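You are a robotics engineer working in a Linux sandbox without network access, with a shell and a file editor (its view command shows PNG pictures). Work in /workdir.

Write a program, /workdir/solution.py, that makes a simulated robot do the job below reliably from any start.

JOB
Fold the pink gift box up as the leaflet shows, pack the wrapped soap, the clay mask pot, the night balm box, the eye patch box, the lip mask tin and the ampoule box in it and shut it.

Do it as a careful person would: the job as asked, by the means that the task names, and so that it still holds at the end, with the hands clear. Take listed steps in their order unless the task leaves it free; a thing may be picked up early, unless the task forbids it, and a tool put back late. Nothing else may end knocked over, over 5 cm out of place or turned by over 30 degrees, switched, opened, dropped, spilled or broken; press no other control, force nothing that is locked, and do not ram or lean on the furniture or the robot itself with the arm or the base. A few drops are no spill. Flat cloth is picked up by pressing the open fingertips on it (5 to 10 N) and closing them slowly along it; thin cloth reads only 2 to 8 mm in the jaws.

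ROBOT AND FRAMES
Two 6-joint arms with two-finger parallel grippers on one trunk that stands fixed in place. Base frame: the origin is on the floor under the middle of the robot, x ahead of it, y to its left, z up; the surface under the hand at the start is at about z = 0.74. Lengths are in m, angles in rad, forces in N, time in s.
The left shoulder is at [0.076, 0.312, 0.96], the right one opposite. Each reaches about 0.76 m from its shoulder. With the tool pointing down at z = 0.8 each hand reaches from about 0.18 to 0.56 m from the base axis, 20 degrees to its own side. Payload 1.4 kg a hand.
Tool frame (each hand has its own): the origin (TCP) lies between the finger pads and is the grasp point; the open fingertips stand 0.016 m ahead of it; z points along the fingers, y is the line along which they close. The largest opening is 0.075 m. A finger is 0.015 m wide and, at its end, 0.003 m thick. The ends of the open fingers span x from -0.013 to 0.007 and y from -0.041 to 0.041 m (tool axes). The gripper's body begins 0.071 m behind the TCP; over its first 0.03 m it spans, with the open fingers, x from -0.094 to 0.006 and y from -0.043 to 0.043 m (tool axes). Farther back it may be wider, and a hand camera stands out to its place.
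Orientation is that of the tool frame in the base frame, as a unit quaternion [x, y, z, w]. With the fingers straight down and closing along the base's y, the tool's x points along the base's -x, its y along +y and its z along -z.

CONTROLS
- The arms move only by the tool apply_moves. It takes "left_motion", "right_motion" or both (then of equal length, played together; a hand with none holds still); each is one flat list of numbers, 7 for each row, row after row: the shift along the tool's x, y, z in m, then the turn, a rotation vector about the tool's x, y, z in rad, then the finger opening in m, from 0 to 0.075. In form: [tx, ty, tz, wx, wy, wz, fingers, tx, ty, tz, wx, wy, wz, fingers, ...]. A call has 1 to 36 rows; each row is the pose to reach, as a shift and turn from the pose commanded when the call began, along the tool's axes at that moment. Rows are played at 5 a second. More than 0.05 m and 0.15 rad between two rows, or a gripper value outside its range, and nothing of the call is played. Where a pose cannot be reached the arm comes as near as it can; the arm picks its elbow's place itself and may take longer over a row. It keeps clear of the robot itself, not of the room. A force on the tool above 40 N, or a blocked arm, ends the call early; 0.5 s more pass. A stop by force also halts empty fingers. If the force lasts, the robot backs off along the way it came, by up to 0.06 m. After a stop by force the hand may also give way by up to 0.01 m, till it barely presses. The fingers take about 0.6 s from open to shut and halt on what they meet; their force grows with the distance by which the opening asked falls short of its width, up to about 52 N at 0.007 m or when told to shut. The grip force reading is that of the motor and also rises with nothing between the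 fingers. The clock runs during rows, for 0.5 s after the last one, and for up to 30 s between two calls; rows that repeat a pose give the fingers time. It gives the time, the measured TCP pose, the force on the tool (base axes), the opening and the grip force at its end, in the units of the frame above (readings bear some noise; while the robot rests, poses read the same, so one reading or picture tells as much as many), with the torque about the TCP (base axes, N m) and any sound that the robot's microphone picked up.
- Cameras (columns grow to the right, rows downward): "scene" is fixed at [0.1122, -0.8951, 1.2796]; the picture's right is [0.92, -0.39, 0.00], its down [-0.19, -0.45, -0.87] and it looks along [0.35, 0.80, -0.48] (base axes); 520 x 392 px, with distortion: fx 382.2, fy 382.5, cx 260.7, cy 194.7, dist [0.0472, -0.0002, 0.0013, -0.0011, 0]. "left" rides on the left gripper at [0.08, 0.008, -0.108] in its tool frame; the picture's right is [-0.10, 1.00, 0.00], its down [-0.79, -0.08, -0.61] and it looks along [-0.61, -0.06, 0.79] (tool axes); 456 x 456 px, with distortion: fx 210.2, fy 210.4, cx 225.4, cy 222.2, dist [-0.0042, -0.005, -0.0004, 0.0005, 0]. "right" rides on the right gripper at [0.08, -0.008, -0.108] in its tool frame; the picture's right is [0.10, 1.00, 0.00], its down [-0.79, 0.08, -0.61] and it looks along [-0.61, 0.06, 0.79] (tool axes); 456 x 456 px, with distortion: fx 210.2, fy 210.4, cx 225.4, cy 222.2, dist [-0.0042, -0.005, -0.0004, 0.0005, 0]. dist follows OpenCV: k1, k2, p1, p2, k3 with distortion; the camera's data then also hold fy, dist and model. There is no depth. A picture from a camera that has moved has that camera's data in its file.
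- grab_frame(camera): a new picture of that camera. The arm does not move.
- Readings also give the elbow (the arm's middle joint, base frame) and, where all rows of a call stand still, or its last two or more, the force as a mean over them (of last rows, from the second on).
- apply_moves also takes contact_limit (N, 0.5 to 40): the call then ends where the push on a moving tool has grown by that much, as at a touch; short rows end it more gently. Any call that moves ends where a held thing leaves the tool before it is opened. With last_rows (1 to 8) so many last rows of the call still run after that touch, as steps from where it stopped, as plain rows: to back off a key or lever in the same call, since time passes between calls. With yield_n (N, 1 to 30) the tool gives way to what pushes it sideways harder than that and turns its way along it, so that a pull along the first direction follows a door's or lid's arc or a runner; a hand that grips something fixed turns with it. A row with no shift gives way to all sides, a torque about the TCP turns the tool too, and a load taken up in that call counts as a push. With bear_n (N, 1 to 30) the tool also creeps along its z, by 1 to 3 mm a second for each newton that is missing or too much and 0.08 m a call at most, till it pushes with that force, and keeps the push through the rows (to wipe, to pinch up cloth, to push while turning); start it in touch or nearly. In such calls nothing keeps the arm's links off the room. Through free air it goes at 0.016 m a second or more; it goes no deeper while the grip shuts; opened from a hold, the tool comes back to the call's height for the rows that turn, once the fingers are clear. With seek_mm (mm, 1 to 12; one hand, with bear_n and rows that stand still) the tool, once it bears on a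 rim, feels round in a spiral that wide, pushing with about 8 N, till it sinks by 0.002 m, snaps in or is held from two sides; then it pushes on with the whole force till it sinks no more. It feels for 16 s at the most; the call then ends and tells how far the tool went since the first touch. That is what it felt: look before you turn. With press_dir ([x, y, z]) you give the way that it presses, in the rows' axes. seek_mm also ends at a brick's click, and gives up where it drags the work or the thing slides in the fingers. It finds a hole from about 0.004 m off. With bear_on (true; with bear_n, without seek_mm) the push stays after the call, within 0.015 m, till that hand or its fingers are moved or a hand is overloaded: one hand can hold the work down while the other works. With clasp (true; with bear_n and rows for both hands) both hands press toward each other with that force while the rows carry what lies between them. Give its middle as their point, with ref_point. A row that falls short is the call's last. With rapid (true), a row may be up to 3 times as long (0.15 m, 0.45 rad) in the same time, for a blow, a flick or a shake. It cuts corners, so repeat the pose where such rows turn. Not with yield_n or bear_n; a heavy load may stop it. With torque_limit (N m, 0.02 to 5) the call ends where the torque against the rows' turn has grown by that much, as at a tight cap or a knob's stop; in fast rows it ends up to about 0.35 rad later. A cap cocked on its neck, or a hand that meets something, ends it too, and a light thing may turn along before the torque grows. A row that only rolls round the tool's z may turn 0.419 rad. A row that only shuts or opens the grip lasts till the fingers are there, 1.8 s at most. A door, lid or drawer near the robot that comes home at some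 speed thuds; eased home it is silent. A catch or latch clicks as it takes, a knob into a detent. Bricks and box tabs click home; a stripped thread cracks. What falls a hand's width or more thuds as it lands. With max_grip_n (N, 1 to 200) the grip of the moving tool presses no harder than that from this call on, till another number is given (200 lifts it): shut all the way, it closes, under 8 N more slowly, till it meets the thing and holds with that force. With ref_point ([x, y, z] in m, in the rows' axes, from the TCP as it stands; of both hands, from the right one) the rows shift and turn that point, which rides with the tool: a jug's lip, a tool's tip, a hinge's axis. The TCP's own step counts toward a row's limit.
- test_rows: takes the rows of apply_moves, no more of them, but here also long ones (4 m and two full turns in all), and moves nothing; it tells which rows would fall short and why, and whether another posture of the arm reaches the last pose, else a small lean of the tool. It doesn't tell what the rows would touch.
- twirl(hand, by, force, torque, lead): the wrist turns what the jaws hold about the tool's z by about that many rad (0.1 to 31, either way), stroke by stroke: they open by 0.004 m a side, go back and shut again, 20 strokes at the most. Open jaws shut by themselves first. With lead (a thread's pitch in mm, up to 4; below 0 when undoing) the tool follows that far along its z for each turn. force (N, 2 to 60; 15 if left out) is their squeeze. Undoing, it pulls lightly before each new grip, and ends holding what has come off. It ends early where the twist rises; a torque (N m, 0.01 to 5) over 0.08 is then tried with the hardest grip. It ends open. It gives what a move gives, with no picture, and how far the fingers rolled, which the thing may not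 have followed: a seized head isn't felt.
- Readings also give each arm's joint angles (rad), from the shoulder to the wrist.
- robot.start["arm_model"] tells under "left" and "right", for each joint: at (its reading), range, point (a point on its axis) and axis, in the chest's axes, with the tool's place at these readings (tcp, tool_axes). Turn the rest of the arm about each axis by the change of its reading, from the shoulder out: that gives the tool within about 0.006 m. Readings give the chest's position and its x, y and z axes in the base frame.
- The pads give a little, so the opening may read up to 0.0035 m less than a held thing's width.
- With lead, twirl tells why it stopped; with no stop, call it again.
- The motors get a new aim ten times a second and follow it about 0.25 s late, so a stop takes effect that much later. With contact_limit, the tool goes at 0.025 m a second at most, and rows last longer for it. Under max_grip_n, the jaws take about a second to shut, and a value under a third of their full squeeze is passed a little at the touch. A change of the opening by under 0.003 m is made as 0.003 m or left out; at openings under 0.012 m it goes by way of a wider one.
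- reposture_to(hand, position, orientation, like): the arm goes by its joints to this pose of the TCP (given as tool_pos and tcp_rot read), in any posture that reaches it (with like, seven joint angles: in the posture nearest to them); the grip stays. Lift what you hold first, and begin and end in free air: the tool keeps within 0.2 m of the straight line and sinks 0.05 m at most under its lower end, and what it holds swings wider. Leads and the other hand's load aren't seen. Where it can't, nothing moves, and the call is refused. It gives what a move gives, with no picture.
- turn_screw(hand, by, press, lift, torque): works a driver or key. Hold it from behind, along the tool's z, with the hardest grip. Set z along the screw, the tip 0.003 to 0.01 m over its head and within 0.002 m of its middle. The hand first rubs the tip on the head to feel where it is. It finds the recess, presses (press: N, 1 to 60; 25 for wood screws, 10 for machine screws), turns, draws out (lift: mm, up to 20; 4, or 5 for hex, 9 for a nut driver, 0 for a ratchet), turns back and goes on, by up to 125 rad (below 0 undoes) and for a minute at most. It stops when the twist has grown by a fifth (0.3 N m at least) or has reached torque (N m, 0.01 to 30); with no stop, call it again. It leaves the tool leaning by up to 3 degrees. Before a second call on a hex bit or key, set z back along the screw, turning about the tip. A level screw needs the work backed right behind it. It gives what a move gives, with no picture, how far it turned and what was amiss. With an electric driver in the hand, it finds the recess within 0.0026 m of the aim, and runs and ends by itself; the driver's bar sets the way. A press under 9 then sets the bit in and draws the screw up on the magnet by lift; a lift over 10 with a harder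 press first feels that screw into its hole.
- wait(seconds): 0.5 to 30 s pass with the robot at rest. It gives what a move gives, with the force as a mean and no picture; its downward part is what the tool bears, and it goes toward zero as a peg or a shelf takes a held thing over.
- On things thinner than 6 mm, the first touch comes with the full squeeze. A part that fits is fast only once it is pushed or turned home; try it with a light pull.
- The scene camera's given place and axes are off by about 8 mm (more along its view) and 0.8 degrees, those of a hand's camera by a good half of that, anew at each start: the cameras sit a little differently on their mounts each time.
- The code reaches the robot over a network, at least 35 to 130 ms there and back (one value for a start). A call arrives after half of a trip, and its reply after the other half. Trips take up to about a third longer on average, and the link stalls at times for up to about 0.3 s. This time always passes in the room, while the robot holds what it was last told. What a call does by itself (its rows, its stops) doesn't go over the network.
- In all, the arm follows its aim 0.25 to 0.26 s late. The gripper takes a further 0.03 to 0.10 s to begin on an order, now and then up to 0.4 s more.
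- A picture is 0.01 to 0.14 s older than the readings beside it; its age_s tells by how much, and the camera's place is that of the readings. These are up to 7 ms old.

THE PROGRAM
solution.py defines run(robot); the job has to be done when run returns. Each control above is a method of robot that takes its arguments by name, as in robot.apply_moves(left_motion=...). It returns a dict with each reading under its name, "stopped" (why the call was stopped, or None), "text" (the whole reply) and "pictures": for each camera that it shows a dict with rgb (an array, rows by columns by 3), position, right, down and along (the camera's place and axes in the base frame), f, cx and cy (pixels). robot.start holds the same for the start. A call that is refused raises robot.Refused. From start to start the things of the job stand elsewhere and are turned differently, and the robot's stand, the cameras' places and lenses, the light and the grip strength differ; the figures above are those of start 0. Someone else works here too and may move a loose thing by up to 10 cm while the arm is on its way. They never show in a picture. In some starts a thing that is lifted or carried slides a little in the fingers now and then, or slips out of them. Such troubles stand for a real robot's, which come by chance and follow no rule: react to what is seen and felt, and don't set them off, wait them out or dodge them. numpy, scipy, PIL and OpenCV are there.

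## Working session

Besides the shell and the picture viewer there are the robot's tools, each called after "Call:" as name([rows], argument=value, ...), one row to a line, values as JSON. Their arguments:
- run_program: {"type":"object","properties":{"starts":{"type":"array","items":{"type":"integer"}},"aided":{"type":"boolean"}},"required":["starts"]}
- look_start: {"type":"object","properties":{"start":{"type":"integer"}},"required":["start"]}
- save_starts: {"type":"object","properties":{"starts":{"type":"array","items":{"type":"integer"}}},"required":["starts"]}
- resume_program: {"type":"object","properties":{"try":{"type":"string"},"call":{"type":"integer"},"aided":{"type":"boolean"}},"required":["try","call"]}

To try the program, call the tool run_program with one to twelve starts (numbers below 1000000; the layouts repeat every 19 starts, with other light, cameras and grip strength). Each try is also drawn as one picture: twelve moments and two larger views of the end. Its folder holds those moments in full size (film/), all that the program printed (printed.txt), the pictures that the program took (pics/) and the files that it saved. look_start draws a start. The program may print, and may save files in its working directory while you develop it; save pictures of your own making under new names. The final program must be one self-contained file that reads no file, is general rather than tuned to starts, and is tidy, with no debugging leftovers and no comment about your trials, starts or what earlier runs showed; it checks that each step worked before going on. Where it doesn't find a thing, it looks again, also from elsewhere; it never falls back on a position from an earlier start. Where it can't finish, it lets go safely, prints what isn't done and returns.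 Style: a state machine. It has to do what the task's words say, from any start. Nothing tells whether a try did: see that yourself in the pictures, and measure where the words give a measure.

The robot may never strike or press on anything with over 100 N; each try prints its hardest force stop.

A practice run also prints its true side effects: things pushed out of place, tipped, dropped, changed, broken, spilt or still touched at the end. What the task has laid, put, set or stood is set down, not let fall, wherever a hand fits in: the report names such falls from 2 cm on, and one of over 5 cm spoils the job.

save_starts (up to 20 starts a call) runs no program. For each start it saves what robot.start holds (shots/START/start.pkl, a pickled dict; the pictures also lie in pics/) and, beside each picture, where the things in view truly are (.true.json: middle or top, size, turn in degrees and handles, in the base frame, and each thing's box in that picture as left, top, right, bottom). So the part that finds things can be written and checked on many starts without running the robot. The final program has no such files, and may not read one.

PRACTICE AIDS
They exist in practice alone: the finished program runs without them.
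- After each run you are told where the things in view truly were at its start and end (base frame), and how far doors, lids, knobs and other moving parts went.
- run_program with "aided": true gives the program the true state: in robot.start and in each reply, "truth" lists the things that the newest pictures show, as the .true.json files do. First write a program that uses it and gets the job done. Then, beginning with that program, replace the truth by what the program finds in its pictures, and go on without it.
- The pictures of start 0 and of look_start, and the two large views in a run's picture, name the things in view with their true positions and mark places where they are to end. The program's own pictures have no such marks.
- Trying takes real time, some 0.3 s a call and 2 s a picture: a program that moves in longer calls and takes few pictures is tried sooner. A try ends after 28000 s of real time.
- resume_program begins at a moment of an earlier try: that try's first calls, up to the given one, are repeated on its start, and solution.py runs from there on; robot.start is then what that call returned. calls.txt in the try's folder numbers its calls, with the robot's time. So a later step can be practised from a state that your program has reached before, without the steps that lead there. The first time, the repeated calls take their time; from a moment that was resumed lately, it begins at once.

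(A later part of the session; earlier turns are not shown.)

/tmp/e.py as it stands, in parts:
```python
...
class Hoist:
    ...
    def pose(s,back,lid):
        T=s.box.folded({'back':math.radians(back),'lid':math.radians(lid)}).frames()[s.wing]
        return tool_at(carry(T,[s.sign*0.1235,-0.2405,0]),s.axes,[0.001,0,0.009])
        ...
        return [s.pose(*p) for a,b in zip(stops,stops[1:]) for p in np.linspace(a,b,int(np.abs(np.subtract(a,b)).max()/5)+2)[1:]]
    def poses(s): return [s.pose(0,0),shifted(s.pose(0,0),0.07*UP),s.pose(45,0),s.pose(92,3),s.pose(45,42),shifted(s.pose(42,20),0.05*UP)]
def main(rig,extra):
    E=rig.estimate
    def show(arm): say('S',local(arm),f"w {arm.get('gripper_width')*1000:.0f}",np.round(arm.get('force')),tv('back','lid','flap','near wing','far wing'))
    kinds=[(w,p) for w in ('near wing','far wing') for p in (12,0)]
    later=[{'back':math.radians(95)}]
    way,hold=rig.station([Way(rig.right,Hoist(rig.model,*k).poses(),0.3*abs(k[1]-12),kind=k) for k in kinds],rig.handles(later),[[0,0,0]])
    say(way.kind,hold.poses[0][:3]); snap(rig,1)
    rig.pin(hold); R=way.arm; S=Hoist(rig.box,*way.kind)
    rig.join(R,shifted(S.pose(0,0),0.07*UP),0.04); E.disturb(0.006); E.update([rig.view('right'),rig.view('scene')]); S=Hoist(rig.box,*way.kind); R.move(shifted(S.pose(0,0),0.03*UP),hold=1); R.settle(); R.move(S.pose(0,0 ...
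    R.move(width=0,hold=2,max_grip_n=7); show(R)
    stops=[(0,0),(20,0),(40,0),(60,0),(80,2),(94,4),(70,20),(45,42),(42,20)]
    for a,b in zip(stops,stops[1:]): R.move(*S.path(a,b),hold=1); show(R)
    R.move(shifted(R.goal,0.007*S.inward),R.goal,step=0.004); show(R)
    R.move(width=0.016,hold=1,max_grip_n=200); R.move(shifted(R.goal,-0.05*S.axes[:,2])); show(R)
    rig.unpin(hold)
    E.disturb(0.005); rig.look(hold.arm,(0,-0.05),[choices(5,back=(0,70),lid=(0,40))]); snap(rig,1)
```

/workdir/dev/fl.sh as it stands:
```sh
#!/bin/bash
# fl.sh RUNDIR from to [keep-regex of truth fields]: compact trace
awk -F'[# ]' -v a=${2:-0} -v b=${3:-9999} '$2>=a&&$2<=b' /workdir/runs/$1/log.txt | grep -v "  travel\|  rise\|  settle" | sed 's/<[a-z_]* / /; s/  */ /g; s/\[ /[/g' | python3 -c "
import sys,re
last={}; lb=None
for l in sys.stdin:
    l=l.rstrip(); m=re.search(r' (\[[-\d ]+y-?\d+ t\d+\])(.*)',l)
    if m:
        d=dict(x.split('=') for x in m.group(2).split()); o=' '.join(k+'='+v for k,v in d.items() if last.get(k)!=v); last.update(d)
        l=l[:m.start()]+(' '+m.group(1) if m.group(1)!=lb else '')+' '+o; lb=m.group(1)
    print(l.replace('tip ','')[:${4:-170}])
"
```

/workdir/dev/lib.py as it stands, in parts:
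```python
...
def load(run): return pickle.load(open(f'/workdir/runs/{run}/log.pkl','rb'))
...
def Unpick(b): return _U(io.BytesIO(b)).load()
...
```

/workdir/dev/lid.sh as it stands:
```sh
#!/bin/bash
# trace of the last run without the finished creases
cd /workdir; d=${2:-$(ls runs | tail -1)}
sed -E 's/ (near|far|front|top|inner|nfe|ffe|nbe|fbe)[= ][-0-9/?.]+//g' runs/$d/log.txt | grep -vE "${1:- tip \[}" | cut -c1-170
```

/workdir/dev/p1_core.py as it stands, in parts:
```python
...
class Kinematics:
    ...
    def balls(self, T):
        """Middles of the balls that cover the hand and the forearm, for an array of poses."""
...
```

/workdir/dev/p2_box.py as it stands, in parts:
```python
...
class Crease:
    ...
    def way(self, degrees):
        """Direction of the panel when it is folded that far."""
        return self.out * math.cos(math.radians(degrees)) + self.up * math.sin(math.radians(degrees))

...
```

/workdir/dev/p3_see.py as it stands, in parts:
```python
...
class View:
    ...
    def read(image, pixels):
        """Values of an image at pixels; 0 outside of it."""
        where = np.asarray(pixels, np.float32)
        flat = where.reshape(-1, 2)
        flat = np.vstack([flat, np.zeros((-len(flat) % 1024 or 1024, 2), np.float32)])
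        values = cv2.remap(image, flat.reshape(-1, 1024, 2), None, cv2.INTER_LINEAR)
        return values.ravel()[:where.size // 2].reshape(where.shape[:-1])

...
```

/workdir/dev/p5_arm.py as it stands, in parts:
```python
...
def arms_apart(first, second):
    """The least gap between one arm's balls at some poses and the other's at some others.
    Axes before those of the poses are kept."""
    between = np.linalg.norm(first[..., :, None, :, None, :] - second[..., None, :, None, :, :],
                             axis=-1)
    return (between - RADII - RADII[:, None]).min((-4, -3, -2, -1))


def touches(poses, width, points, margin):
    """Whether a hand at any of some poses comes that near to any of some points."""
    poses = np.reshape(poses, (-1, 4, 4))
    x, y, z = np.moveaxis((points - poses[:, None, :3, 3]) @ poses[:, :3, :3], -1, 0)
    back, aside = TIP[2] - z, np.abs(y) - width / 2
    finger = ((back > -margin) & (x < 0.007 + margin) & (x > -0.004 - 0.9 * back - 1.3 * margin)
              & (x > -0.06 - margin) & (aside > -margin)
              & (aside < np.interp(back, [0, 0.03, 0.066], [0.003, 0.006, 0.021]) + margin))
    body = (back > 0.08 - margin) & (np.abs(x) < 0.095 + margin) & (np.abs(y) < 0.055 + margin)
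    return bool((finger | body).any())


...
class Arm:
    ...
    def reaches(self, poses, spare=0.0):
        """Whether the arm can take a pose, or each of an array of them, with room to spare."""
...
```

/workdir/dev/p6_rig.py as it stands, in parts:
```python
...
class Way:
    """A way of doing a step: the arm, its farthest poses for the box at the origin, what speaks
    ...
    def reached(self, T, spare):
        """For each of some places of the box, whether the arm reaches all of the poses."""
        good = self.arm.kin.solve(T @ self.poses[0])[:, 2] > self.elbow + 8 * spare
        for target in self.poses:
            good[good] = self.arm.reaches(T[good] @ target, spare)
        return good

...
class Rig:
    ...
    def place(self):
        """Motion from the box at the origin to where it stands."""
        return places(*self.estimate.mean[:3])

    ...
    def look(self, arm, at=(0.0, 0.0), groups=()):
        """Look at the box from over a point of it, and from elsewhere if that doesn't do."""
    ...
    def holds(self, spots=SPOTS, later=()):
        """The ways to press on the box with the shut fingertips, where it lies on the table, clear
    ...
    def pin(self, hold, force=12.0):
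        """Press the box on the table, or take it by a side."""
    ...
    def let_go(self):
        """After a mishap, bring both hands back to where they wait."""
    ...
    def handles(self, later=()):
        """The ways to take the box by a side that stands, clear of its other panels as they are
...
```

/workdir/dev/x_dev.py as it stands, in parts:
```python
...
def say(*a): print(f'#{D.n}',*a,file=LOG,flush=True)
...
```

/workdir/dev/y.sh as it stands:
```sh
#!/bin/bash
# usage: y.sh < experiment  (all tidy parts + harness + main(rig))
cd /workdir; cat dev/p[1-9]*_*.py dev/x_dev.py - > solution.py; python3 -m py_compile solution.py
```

Call:
resume_program(try="054_start5", call=677, aided=true)

```text
start 5: the program ran to its end; ended at 1063 s after 30 calls; force stops 0; side effects: none; picture: runs/057_start5/film.png
truly, at the start (base frame, m): pink gift box middle [0.446, -0.199, 0.741], turned 176.0 degrees; wrapped soap middle [0.505, 0.244, 0.755], turned -86.0 degrees; pink gift box inside top [0.446, -0.2, 0.742], turned 176.0 degrees; clay mask pot middle [0.52, 0.155, 0.755], turned -69.0 degrees; night balm box middle [0.599, 0.169, 0.755], turned -87.0 degrees; eye patch box middle [0.426, 0.231, 0.754], turned -77.0 degrees; lip mask tin middle [0.441, 0.142, 0.753], turned -90.0 degrees; ampoule box middle [0.584, 0.257, 0.753], turned -78.0 degrees; pink gift box right front ear middle [0.332, -0.089, 0.741], turned to -0.0 degrees (shut 90.0, open 0.0); pink gift box right side middle [0.324, -0.19, 0.741], turned to 0.0 degrees (shut 90.0, open 0.0); goods tray middle [0.512, 0.2, 0.747], turned -81.0 degrees; pink gift box inner wall middle [0.458, -0.042, 0.741], turned to -0.0 degrees (shut 90.0, open 0.0); pink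 gift box wall top middle [0.456, -0.07, 0.741], turned to -0.0 degrees (shut 90.0, open 0.0); pink gift box front wall middle [0.453, -0.099, 0.741], turned to -0.0 degrees (shut 90.0, open 0.0); pink gift box right back ear middle [0.317, -0.29, 0.741], turned to 0.0 degrees (shut 90.0, open 0.0); pink gift box back wall middle [0.438, -0.299, 0.741], turned to -0.0 degrees (shut 90.0, open 0.0)
truly, at the end (base frame, m): pink gift box middle [0.386, -0.149, 0.741], turned -174.0 degrees; wrapped soap middle [0.505, 0.244, 0.755], turned -86.0 degrees; pink gift box inside top [0.387, -0.151, 0.742], turned -174.0 degrees; clay mask pot middle [0.52, 0.155, 0.755], turned -69.0 degrees; night balm box middle [0.599, 0.169, 0.755], turned -87.0 degrees; eye patch box middle [0.426, 0.231, 0.754], turned -77.0 degrees; lip mask tin middle [0.441, 0.142, 0.753], turned -90.0 degrees; ampoule box middle [0.584, 0.257, 0.753], turned -78.0 degrees; pink gift box inner wall middle [0.378, -0.068, 0.794], turned to 70.1 degrees (shut 90.0, open 0.0); pink gift box right front ear middle [0.312, -0.083, 0.768], turned to 86.8 degrees (shut 90.0, open 0.0); pink gift box wall top middle [0.375, -0.044, 0.785], turned to 42.5 degrees (shut 90.0, open 0.0); pink gift box right side middle [0.29, -0.16, 0.767], turned to 88.5 degrees (shut 90.0, open 0.0); pink gift box front wall middle [0.377, -0.059, 0.762], turned to 52.1 degrees (shut 90.0, open 0.0); pink gift box left lid wing middle [0.497, -0.313, 0.811], turned to 90.1 degrees (shut 90.0, open 0.0); pink gift box left front ear middle [0.447, -0.068, 0.769], turned to 85.2 degrees (shut 90.0, open 0.0); pink gift box lid flap middle [0.41, -0.374, 0.851], turned to 95.5 degrees (shut 90.0, open 0.0)
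truly, parts that move: pink gift box right front ear turns from 90 (shut) to 0 (open) degrees: -0 at the start, -0 to 89.6 on the way, 86.8 at the end; pink gift box right side turns from 90 (shut) to 0 (open) degrees: 0 at the start, 0 to 91.5 on the way, 88.5 at the end; pink gift box inner wall turns from 90 (shut) to 0 (open) degrees: -0 at the start, -0 to 104.7 on the way, 70.1 at the end; pink gift box wall top turns from 90 (shut) to 0 (open) degrees: -0 at the start, -0 to 82 on the way, 42.5 at the end; pink gift box front wall turns from 90 (shut) to 0 (open) degrees: -0 at the start, -0 to 89.7 on the way, 52.1 at the end; pink gift box right back ear turns from 90 (shut) to 0 (open) degrees: 0 at the start, 0 to 88.7 on the way, 79.7 at the end; pink gift box back wall turns from 90 (shut) to 0 (open) degrees: -0 at the start, -0.2 to 13.3 on the way, 10.8 at the end; pink gift box left side turns from 90 (shut) to 0 (open) degrees: 89.1 at the start, 89.1 to 89.1 on the way, 89.1 at the end
```

```bash
cd /workdir; dev/lid.sh
```

```text
#677 ('far wing', 0) [[-0.005  1.    -0.007 -0.096]
 [ 0.819  0.    -0.574  0.034]
 [-0.574 -0.009 -0.819  0.786]]
#677 SNAP
#685 LOOK good True 0.56 at 0.372 -0.147 12 err [ 1.1 -4.7  0.1] flap 97/95 nw 96/94? fw 94/92 0.2s
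#689 S [  89 -243   25] w 40 [0. 0. 2.] back=-0.2? lid=0.0 flap=94.8 nw=93.8? fw=92.3
#690 S [  93 -243   25] w 2 [6. 0. 4.] back=-0.2? lid=0.2 flap=94.8 nw=93.8? fw=92.6
#691 S [  90 -224   75] w 2 [ 2. -2. -4.] back=-0.2? lid=7.7 flap=94.8 nw=93.8? fw=91.2
#692 S [  89 -184  120] w 2 [ 3. -2. -4.] back=-0.2? lid=26.3 flap=94.8 nw=93.8? fw=90.1
#693 S [  83 -137  149] w 2 [ 3. -2. -4.] back=-0.2? lid=46.1 flap=94.8 nw=93.8? fw=87.9
#694 S [ 76 -92 165] w 2 [-5. -5. -4.] back=-0.2? lid=60.7 flap=94.8 nw=93.8? fw=84.2
#695 S [ 85 -47 158] w 2 [-2. -4. -0.] back=-0.2? lid=55.2 flap=97.3 nw=93.8? fw=82.6
#696 S [ 89 -61 155] w 3 [7. 3. 2.] back=-0.2? lid=55.8 flap=97.4 nw=93.8? fw=82.7
#697 S [ 94 -73 144] w 4 [6. 3. 0.] back=-0.2? lid=66.5 flap=97.9 nw=93.8? fw=82.1
#698 S [  93 -127  141] w 2 [6. 2. 1.] back=-0.2? lid=50.9 flap=99.8 nw=93.8? fw=91.1
#699 S [  93 -128  143] w 2 [-7. -0. -1.] back=-0.2? lid=48.1 flap=97.8 nw=93.8? fw=90.8
#701 S [  98 -129  190] w 16 [-0.  0. -2.] back=13.3 lid=27.4 flap=95.7 nw=93.8? fw=90.1
#707 LOOK BAD False 0.31 at 0.372 -0.147 12 err [-13.9   4.3   6.1] back 9/11? lid 27/27? flap 97/96 nw 96/94? fw 94/90 0.9s
#707 SNAP
```

```bash
cd /workdir; dev/fl.sh 057_start5 682 702 200
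```

```text
#682 pin l [265 -141 32] err [0 0 -1] w 1.4 g 22 F [0 0 2] [371 -140 0 y12 t0] near=90 far=89 front=90 top=82 inner=97 nfe=90 nbe=78
#685 LOOK good True 0.56 at 0.372 -0.147 12 err [1.1 -4.7 0.1] near 90/90 far 92/89? front 89/90 top 88/82 inner 88/97 flap 97/95 nw 96/94? fw 94/92 nfe 90/90? ffe 90/90? nbe 78/78 fbe 77/78? 0.2s
#686 _run_code r [507 -361 53] err [-5 1 -1] w 40.0 g 0 F [0 0 2] flap=95 fw=92 fbe=78
#689 _run_code r [509 -361 25] err [-2 1 0] w 40.0 g 0 F [0 0 2] 
#689 S [89 -243 25] w 40 [0. 0. 2.] back=-0.2? lid=0.0 flap=94.8 nw=93.8? fw=92.3
#690 _run_code r [512 -361 25] err [0 0 0] w 1.7 g 8 F [6 0 4] [370 -141 0 y12 t0] fw=93
#690 S [93 -243 25] w 2 [6. 0. 4.] back=-0.2? lid=0.2 flap=94.8 nw=93.8? fw=92.6
#691 _run_code r [511 -343 75] err [5 -1 -5] w 1.7 g 9 F [2 -2 -4] [373 -143 5 y13 t2] lid=8 fw=91 nbe=79
#691 S [90 -224 75] w 2 [2. -2. -4.] back=-0.2? lid=7.7 flap=94.8 nw=93.8? fw=91.2
#692 _run_code r [504 -307 120] err [5 -2 -4] w 1.7 g 9 F [3 -2 -4] [376 -146 8 y13 t4] near=89 lid=26 fw=90 nbe=80
#692 S [89 -184 120] w 2 [3. -2. -4.] back=-0.2? lid=26.3 flap=94.8 nw=93.8? fw=90.1
#693 _run_code r [496 -257 149] err [8 -3 -4] w 1.7 g 9 F [3 -2 -4] [380 -145 13 y15 t6] lid=46 fw=88 nbe=81
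#693 S [83 -137 149] w 2 [3. -2. -4.] back=-0.2? lid=46.1 flap=94.8 nw=93.8? fw=87.9
#694 _run_code r [486 -202 165] err [11 -8 2] w 2.2 g 10 F [-5 -5 -4] [384 -138 21 y19 t10] top=80 inner=99 lid=61 fw=84 nbe=82
#694 S [76 -92 165] w 2 [-5. -5. -4.] back=-0.2? lid=60.7 flap=94.8 nw=93.8? fw=84.2
#695 _run_code r [475 -159 158] err [9 -8 4] w 2.5 g 4 F [-2 -4 0] [379 -139 16 y18 t8] near=92 top=76 inner=104 lid=55 flap=97 fw=83 nbe=89
#695 S [85 -47 158] w 2 [-2. -4. -0.] back=-0.2? lid=55.2 flap=97.3 nw=93.8? fw=82.6
#696 _run_code r [477 -186 155] err [4 1 -2] w 3.1 g 7 F [7 3 2] [376 -146 13 y14 t6] top=75 lid=56
#696 S [89 -61 155] w 3 [7. 3. 2.] back=-0.2? lid=55.8 flap=97.4 nw=93.8? fw=82.7
#697 _run_code r [480 -208 144] err [1 3 -2] w 3.6 g 10 F [6 3 0] [373 -152 11 y11 t6] top=74 inner=105 lid=66 flap=98 fw=82 nbe=88 fbe=83
#697 S [94 -73 144] w 4 [6. 3. 0.] back=-0.2? lid=66.5 flap=97.9 nw=93.8? fw=82.1
#698 _run_code r [488 -261 141] err [-2 2 -2] w 2.0 g 4 F [6 2 1] [372 -152 8 y11 t5] near=90 front=84 top=47 inner=78 lid=51 flap=100 fw=91 nbe=84 fbe=79
#698 S [93 -127 141] w 2 [6. 2. 1.] back=-0.2? lid=50.9 flap=99.8 nw=93.8? fw=91.1
#699 _run_code r [489 -261 143] err [-1 2 -1] w 2.0 g 4 F [-7 0 -1] [373 -151 8 y11 t5] lid=48 flap=98
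#699 S [93 -128 143] w 2 [-7. -0. -1.] back=-0.2? lid=48.1 flap=97.8 nw=93.8? fw=90.8
#700 _run_code r [492 -262 144] err [2 1 0] w 15.7 g 0 F [-2 0 0] [371 -153 8 y11 t5] lid=47 fw=90 fbe=80
#701 _run_code r [493 -262 190] err [5 1 -3] w 16.0 g 0 F [0 0 -2] [372 -152 7 y11 t5] near=89 top=46 inner=77 back=13 lid=27 flap=96 nbe=80
#701 S [98 -129 190] w 16 [-0. 0. -2.] back=13.3 lid=27.4 flap=95.7 nw=93.8? fw=90.1
#702 unpin l [265 -145 35] err [0 -5 2] w 39.5 g 0 F [-2 4 2] [388 -152 0 y6 t0] near=88 front=83 inner=75 back=11
```

View /workdir/runs/057_start5/film.png

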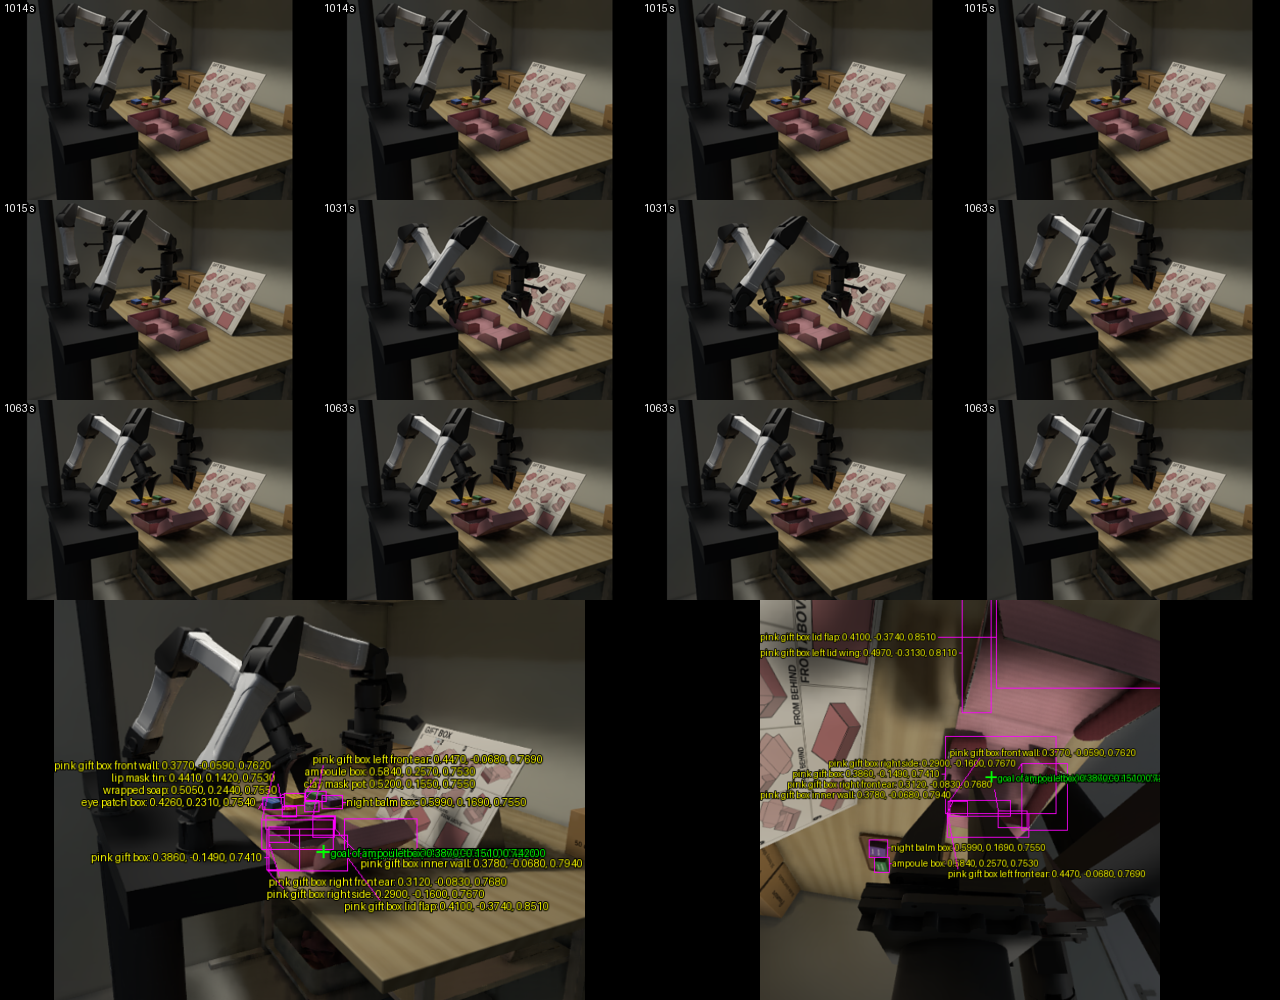

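```bash
cd /workdir
python3 - <<'EOF'
p5=open('dev/p5_arm.py').read()
p5=p5.replace('''    body = (back > 0.08 - margin) & (np.abs(x) < 0.095 + margin) & (np.abs(y) < 0.055 + margin)
    return bool((finger | body).any())''','''    palm = ((np.abs(back - 0.11) < 0.03 + margin) & (np.abs(x) < 0.095 + margin)
            & (np.abs(y) < 0.052 + margin))
    wrist = (back > 0.11) & (np.hypot(x + 0.035, y) < 0.042 + margin)
    return bool((finger | palm | wrist).any())''')
open('dev/p5_arm.py','w').write(p5)
s=open('/tmp/e.py').read()
s=s.replace("rig.handles(later)","rig.holds([('floor',0.045)],later)").replace("math.radians(95)}]","math.radians(91)}]").replace("(80,2),(94,4)","(80,0),(92,0)").replace("s.pose(92,3)","s.pose(92,0)").replace("rig.pin(hold);","rig.pin(hold,14);")
open('/tmp/e.py','w').write(s)
EOF
dev/y.sh < /tmp/e.py
```

```text
(no output)
```

Call:
resume_program(try="054_start5", call=677, aided=true)

```text
start 5: the program crashed; ended at 1015 s after 0 calls; force stops 0; side effects: none; picture: runs/058_start5/film.png
truly, at the start (base frame, m): pink gift box middle [0.446, -0.199, 0.741], turned 176.0 degrees; wrapped soap middle [0.505, 0.244, 0.755], turned -86.0 degrees; pink gift box inside top [0.446, -0.2, 0.742], turned 176.0 degrees; clay mask pot middle [0.52, 0.155, 0.755], turned -69.0 degrees; night balm box middle [0.599, 0.169, 0.755], turned -87.0 degrees; eye patch box middle [0.426, 0.231, 0.754], turned -77.0 degrees; lip mask tin middle [0.441, 0.142, 0.753], turned -90.0 degrees; ampoule box middle [0.584, 0.257, 0.753], turned -78.0 degrees; pink gift box right front ear middle [0.332, -0.089, 0.741], turned to -0.0 degrees (shut 90.0, open 0.0); pink gift box right side middle [0.324, -0.19, 0.741], turned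 to 0.0 degrees (shut 90.0, open 0.0); goods tray middle [0.512, 0.2, 0.747], turned -81.0 degrees; pink gift box inner wall middle [0.458, -0.042, 0.741], turned to -0.0 degrees (shut 90.0, open 0.0); pink gift box wall top middle [0.456, -0.07, 0.741], turned to -0.0 degrees (shut 90.0, open 0.0); pink gift box front wall middle [0.453, -0.099, 0.741], turned to -0.0 degrees (shut 90.0, open 0.0); pink gift box right back ear middle [0.317, -0.29, 0.741], turned to 0.0 degrees (shut 90.0, open 0.0); pink gift box back wall middle [0.438, -0.299, 0.741], turned to -0.0 degrees (shut 90.0, open 0.0)
truly, at the end (base frame, m): pink gift box middle [0.361, -0.142, 0.741], turned -168.0 degrees; wrapped soap middle [0.505, 0.244, 0.755], turned -86.0 degrees; pink gift box inside top [0.362, -0.143, 0.742], turned -168.0 degrees; clay mask pot middle [0.52, 0.155, 0.755], turned -69.0 degrees; night balm box middle [0.599, 0.169, 0.755], turned -87.0 degrees; eye patch box middle [0.426, 0.231, 0.754], turned -77.0 degrees; lip mask tin middle [0.441, 0.142, 0.753], turned -90.0 degrees; ampoule box middle [0.584, 0.257, 0.753], turned -78.0 degrees; pink gift box wall top middle [0.346, -0.071, 0.793], turned to 82.0 degrees (shut 90.0, open 0.0); pink gift box inner wall middle [0.346, -0.074, 0.768], turned to 97.1 degrees (shut 90.0, open 0.0); pink gift box left side middle [0.456, -0.121, 0.767], turned to 89.1 degrees (shut 90.0, open 0.0); pink gift box front wall middle [0.345, -0.069, 0.767], turned to 89.5 degrees (shut 90.0, open 0.0); pink gift box left back ear middle [0.446, -0.203, 0.767], turned to 77.7 degrees (shut 90.0, open 0.0); pink gift box right front ear middle [0.28, -0.085, 0.767], turned to 89.6 degrees (shut 90.0, open 0.0); pink gift box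 right side middle [0.267, -0.162, 0.767], turned to 89.2 degrees (shut 90.0, open 0.0); pink gift box right back ear middle [0.311, -0.232, 0.767], turned to 78.4 degrees (shut 90.0, open 0.0)
truly, parts that move: pink gift box right front ear turns from 90 (shut) to 0 (open) degrees: -0 at the start, -0 to 89.6 on the way, 89.6 at the end; pink gift box right side turns from 90 (shut) to 0 (open) degrees: 0 at the start, 0 to 89.2 on the way, 89.2 at the end; pink gift box inner wall turns from 90 (shut) to 0 (open) degrees: -0 at the start, -0 to 97.1 on the way, 97.1 at the end; pink gift box wall top turns from 90 (shut) to 0 (open) degrees: -0 at the start, -0 to 82 on the way, 82 at the end; pink gift box front wall turns from 90 (shut) to 0 (open) degrees: -0 at the start, -0 to 89.5 on the way, 89.5 at the end; pink gift box right back ear turns from 90 (shut) to 0 (open) degrees: 0 at the start, 0 to 78.4 on the way, 78.4 at the end; pink gift box back wall turns from 90 (shut) to 0 (open) degrees: -0 at the start, -0 to -0 on the way, -0 at the end; pink gift box left side turns from 90 (shut) to 0 (open) degrees: 89.1 at the start, 89.1 to 89.1 on the way, 89.1 at the end
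Traceback (most recent call last):
  File "solution.py", line 1860, in run
    try: main(rig) if extra is None else main(rig,extra)
                                         ~~~~^^^^^^^^^^^
  File "solution.py", line 1939, in main
    say(way.kind,hold.poses[0][:3]); snap(rig,1)
        ^^^^^^^^
AttributeError: 'NoneType' object has no attribute 'kind'
```

```bash
cd /workdir; dev/fl.sh 058_start5 677 802 200 | grep -v " S \["
```

```text
(no output)
```

```bash
cd /workdir; cat >> dev/lib.py <<'EOF'
def snapshot(run,n): return Unpick(load(run)[n]['state'])[0]
def experiment():
    s=open('/tmp/e.py').read(); exec(s,globals())
EOF
cat > /tmp/t.py <<'EOF'
exec(open('/workdir/dev/lib.py').read()); experiment()
rig=snapshot('054_start5',677)
later=[{'back':math.radians(91)}]
H=[h for h in rig.holds([('floor',0.045)],later) if h.arm is rig.left]; print(len(H),len(rig.holds([('floor',0.045)]))//2)
T=rig.place
for h in H: print(h.point[:2],h.poses[0][:3,0].round(1),h.poses[0][:3,2].round(1),h.reached(T[None],0))
for k in [(w,p) for w in ('near wing','far wing') for p in (12,0)]:
    P=T@np.array(Hoist(rig.model,*k).poses()); print(k,rig.right.reaches(P),[round(float(arms_apart(rig.right.kin.balls(P),rig.left.kin.balls(T@h.poses))),3) for h in H][:12])
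EOF
python3 /tmp/t.py
```

```text
4 14
[0.    0.045] [1. 0. 0.] [ 0.  0. -1.] [ True]
[0.    0.045] [-1.  0.  0.] [ 0.  0. -1.] [False]
[-0.06   0.045] [-1.  0.  0.] [ 0.  0. -1.] [ True]
[0.06  0.045] [1. 0. 0.] [ 0.  0. -1.] [False]
('near wing', 12) [ True  True  True  True  True  True] [-0.053, -0.035, -0.047, -0.038]
('near wing', 0) [ True  True  True  True  True  True] [-0.052, -0.037, -0.074, -0.063]
('far wing', 12) [ True  True  True  True  True  True] [-0.02, -0.068, -0.03, -0.042]
('far wing', 0) [ True  True  True  True  True  True] [-0.001, -0.055, -0.009, -0.039]
```

```bash
cd /workdir; cat > /tmp/t.py <<'EOF'
exec(open('/workdir/dev/lib.py').read()); experiment()
rig=snapshot('054_start5',677)
later=[{'back':math.radians(91)}]
T=rig.place
for v in (0.03,0.036):
  H=[h for h in rig.holds([('floor',v)],later) if h.arm is rig.left and h.reached(T[None],0)[0]]; print(v,len(H))
  for k in [(w,p) for w in ('near wing','far wing') for p in (12,0,-12)]:
    P=T@np.array(Hoist(rig.model,*k).poses()); g=[round(float(arms_apart(rig.right.kin.balls(P),rig.left.kin.balls(T@h.poses))),3) for h in H]; h=H[np.argmax(g)]
    print(k,rig.right.reaches(P).all(),max(g),h.point[:2],h.poses[0][:3,0].round(1),h.poses[0][:3,2].round(1))
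EOF
python3 /tmp/t.py
```

```text
0.03 3
('near wing', 12) True -0.049 [-0.06  0.03] [-1.  0.  0.] [ 0.  0. -1.]
('near wing', 0) True -0.054 [0.   0.03] [1. 0. 0.] [ 0.  0. -1.]
('near wing', -12) False -0.032 [0.   0.03] [1. 0. 0.] [ 0.  0. -1.]
('far wing', 12) True -0.019 [-0.06  0.03] [-1.   0.  -0.3] [ 0.3 -0.  -1. ]
('far wing', 0) True 0.005 [-0.06  0.03] [-1.   0.  -0.3] [ 0.3 -0.  -1. ]
('far wing', -12) True 0.024 [-0.06  0.03] [-1.   0.  -0.3] [ 0.3 -0.  -1. ]
0.036 3
('near wing', 12) True -0.047 [-0.06   0.036] [-1.  0.  0.] [ 0.  0. -1.]
('near wing', 0) True -0.054 [0.    0.036] [1. 0. 0.] [ 0.  0. -1.]
('near wing', -12) False -0.028 [0.    0.036] [1. 0. 0.] [ 0.  0. -1.]
('far wing', 12) True -0.016 [-0.06   0.036] [-1.   0.  -0.3] [ 0.3 -0.  -1. ]
('far wing', 0) True 0.008 [-0.06   0.036] [-1.   0.  -0.3] [ 0.3 -0.  -1. ]
('far wing', -12) True 0.027 [-0.06   0.036] [-1.   0.  -0.3] [ 0.3 -0.  -1. ]
```

```bash
cd /workdir; python3 - <<'EOF'
s=open('/tmp/e.py').read()
i=s.index("    way,hold=rig.station"); j=s.index("    say(way.kind")
s=s[:i]+"""    way=Way(rig.right,Hoist(rig.model,'far wing',0).poses(),kind=('far wing',0))
    hold=max([h for h in rig.holds([('floor',0.036)],later) if h.arm is rig.left and h.reached(rig.place[None],0)[0]],key=lambda h:arms_apart(rig.right.kin.balls(rig.place@way.poses),rig.left.kin.balls(rig.place@h.poses)))
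"""+s[j:]
s=s.replace("rig.look(hold.arm,(0,-0.05),","rig.let_go(); rig.look(rig.left,(0,-0.03),")
open('/tmp/e.py','w').write(s)
EOF
dev/y.sh < /tmp/e.py
```

```text
(no output)
```

Call:
resume_program(try="054_start5", call=677, aided=true)

```text
start 5: the program ran to its end; ended at 1077 s after 35 calls; force stops 0; side effects: none; picture: runs/059_start5/film.png
truly, at the start (base frame, m): pink gift box middle [0.446, -0.199, 0.741], turned 176.0 degrees; wrapped soap middle [0.505, 0.244, 0.755], turned -86.0 degrees; pink gift box inside top [0.446, -0.2, 0.742], turned 176.0 degrees; clay mask pot middle [0.52, 0.155, 0.755], turned -69.0 degrees; night balm box middle [0.599, 0.169, 0.755], turned -87.0 degrees; eye patch box middle [0.426, 0.231, 0.754], turned -77.0 degrees; lip mask tin middle [0.441, 0.142, 0.753], turned -90.0 degrees; ampoule box middle [0.584, 0.257, 0.753], turned -78.0 degrees; pink gift box right front ear middle [0.332, -0.089, 0.741], turned to -0.0 degrees (shut 90.0, open 0.0); pink gift box right side middle [0.324, -0.19, 0.741], turned to 0.0 degrees (shut 90.0, open 0.0); goods tray middle [0.512, 0.2, 0.747], turned -81.0 degrees; pink gift box inner wall middle [0.458, -0.042, 0.741], turned to -0.0 degrees (shut 90.0, open 0.0); pink gift box wall top middle [0.456, -0.07, 0.741], turned to -0.0 degrees (shut 90.0, open 0.0); pink gift box front wall middle [0.453, -0.099, 0.741], turned to -0.0 degrees (shut 90.0, open 0.0); pink gift box right back ear middle [0.317, -0.29, 0.741], turned to 0.0 degrees (shut 90.0, open 0.0); pink gift box back wall middle [0.438, -0.299, 0.741], turned to -0.0 degrees (shut 90.0, open 0.0)
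truly, at the end (base frame, m): pink gift box middle [0.357, -0.139, 0.741], turned -171.0 degrees; wrapped soap middle [0.505, 0.244, 0.755], turned -86.0 degrees; pink gift box inside top [0.357, -0.14, 0.742], turned -171.0 degrees; clay mask pot middle [0.52, 0.155, 0.755], turned -69.0 degrees; night balm box middle [0.599, 0.169, 0.755], turned -87.0 degrees; eye patch box middle [0.426, 0.231, 0.754], turned -77.0 degrees; lip mask tin middle [0.441, 0.142, 0.753], turned -90.0 degrees; ampoule box middle [0.584, 0.257, 0.753], turned -78.0 degrees; pink gift box inner wall middle [0.348, -0.087, 0.785], turned to 75.0 degrees (shut 90.0, open 0.0); pink gift box wall top middle [0.344, -0.063, 0.795], turned to 47.1 degrees (shut 90.0, open 0.0); pink gift box front wall middle [0.344, -0.063, 0.767], turned to 85.1 degrees (shut 90.0, open 0.0); pink gift box right front ear middle [0.278, -0.079, 0.768], turned to 89.2 degrees (shut 90.0, open 0.0); pink gift box right side middle [0.261, -0.155, 0.767], turned to 87.5 degrees (shut 90.0, open 0.0); pink gift box right lid wing middle [0.296, -0.327, 0.818], turned to 93.7 degrees (shut 90.0, open 0.0); pink gift box left front ear middle [0.412, -0.056, 0.768], turned to 89.2 degrees (shut 90.0, open 0.0); pink gift box left side middle [0.453, -0.123, 0.767], turned to 87.5 degrees (shut 90.0, open 0.0)
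truly, parts that move: pink gift box right front ear turns from 90 (shut) to 0 (open) degrees: -0 at the start, -0 to 89.6 on the way, 89.2 at the end; pink gift box right side turns from 90 (shut) to 0 (open) degrees: 0 at the start, 0 to 89.2 on the way, 87.5 at the end; pink gift box inner wall turns from 90 (shut) to 0 (open) degrees: -0 at the start, -0 to 100.5 on the way, 75 at the end; pink gift box wall top turns from 90 (shut) to 0 (open) degrees: -0 at the start, -0 to 82 on the way, 47.1 at the end; pink gift box front wall turns from 90 (shut) to 0 (open) degrees: -0 at the start, -0 to 89.6 on the way, 85.1 at the end; pink gift box right back ear turns from 90 (shut) to 0 (open) degrees: 0 at the start, 0 to 88.3 on the way, 79.7 at the end; pink gift box back wall turns from 90 (shut) to 0 (open) degrees: -0 at the start, -0 to 76.2 on the way, 23.1 at the end; pink gift box left side turns from 90 (shut) to 0 (open) degrees: 89.1 at the start, 87.5 to 89.1 on the way, 87.5 at the end
```

```bash
cd /workdir; dev/fl.sh 059_start5 677 802 200 | grep -v " S \["
```

```text
#677 ('far wing', 0) [[-0.951 0. 0.309 -0.065]
#677 SNAP
#680 touch l [294 -120 16] err [-3 2 3] w 0.0 g 36 F [1 0 2] [361 -142 0 y12 t0] near=89 far=89 front=90 top=82 inner=97 nfe=90 nbe=78
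#682 touch l [297 -122 6] err [-1 0 4] w 0.0 g 35 F [-2 3 8] 
#683 bear l [295 -121 4] err [8 -10 12] w 0.0 g 35 F [0 2 20] 
#686 LOOK good True 0.52 at 0.364 -0.147 12 err [2.5 -3.4 0.5] near 90/89 far 91/89? front 89/90 top 88/82 inner 88/97 flap 97/95 nw 96/94? fw 94/92 nfe 90/90? ffe 90/90? nbe 78/78 fbe 77/78? 0.2s
#687 _run_code r [500 -362 52] err [-4 0 -3] w 40.0 g 0 F [-1 1 2] flap=95 fw=92
#690 _run_code r [502 -360 25] err [-2 2 0] w 40.0 g 0 F [1 -1 1] [362 -142 0 y12 t0] 
#691 _run_code r [505 -360 24] err [1 1 0] w 1.7 g 8 F [-6 0 1] [361 -142 0 y12 t0] 
#692 _run_code r [500 -340 75] err [0 2 -5] w 2.0 g 9 F [4 0 -6] back=15 lid=7 nbe=79
#693 _run_code r [491 -302 117] err [-1 2 -7] w 1.7 g 9 F [0 0 -7] [361 -142 3 y12 t2] near=88 top=79 inner=100 back=20 lid=25 fw=91 nbe=80
#694 _run_code r [483 -253 148] err [3 1 -5] w 1.7 g 8 F [1 0 -6] [362 -140 2 y13 t1] near=87 front=88 top=49 inner=88 back=53 lid=8 nbe=86
#695 _run_code r [470 -200 163] err [2 -3 0] w 1.7 g 8 F [-5 -3 -6] [363 -138 3 y14 t2] back=76 flap=96 fw=90 nbe=88
#696 _run_code r [470 -180 164] err [10 -16 5] w 1.7 g 8 F [-2 -10 -2] [365 -132 5 y18 t3] inner=89 back=73 flap=94 fw=87
#697 _run_code r [478 -189 159] err [12 -2 2] w 2.2 g 10 F [10 3 2] [365 -132 3 y18 t2] back=66 lid=14 flap=95 fw=86 nbe=87
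#698 _run_code r [482 -210 148] err [11 1 2] w 2.2 g 10 F [10 2 3] [364 -134 3 y17 t2] back=47 lid=32 nbe=85
#699 _run_code r [480 -258 141] err [-2 5 -3] w 1.7 g 8 F [6 3 1] [360 -143 0 y12 t0] near=88 back=42 lid=23 fw=91
#700 _run_code r [479 -258 143] err [-3 5 -1] w 1.7 g 8 F [-7 0 -2] [360 -144 0 y12 t0] back=46 lid=19 flap=96
#701 _run_code r [485 -261 144] err [2 2 0] w 15.7 g 0 F [-6 0 -1] [359 -145 0 y11 t0] back=23 fw=90 nbe=80 fbe=79
#702 _run_code r [487 -261 190] err [7 2 -3] w 15.7 g 0 F [0 0 -2] far=88
#703 lift_off l [294 -123 16] err [0 -2 -3] w 0.0 g 36 F [3 -6 -2] [358 -140 0 y10 t0] front=86 top=48 inner=79
#704 unpin l [296 -126 80] err [2 -4 -4] w 0.0 g 35 F [0 -1 -2] [357 -139 0 y9 t0] front=85 top=47 inner=75
#705 back_out l [294 -122 81] err [-3 4 1] w 19.9 g 0 F [4 -8 -1] 
#706 back_out l [291 -126 129] err [0 1 0] w 19.9 g 0 F [1 0 -2] lid=9
#707 back_out r [483 -264 191] err [0 -2 0] w 35.8 g 0 F [4 1 1] 
#712 LOOK BAD False 0.32 at 0.364 -0.147 12 err [6.5 -6.4 3.5] near 90/88 far 91/88 front 89/85 top 88/47 inner 88/75 back 9/23? lid 27/9? flap 97/96? nw 96/94 fw 94/90? nfe 90/89 ffe 90/89 nbe 78/80?
#712 SNAP
```

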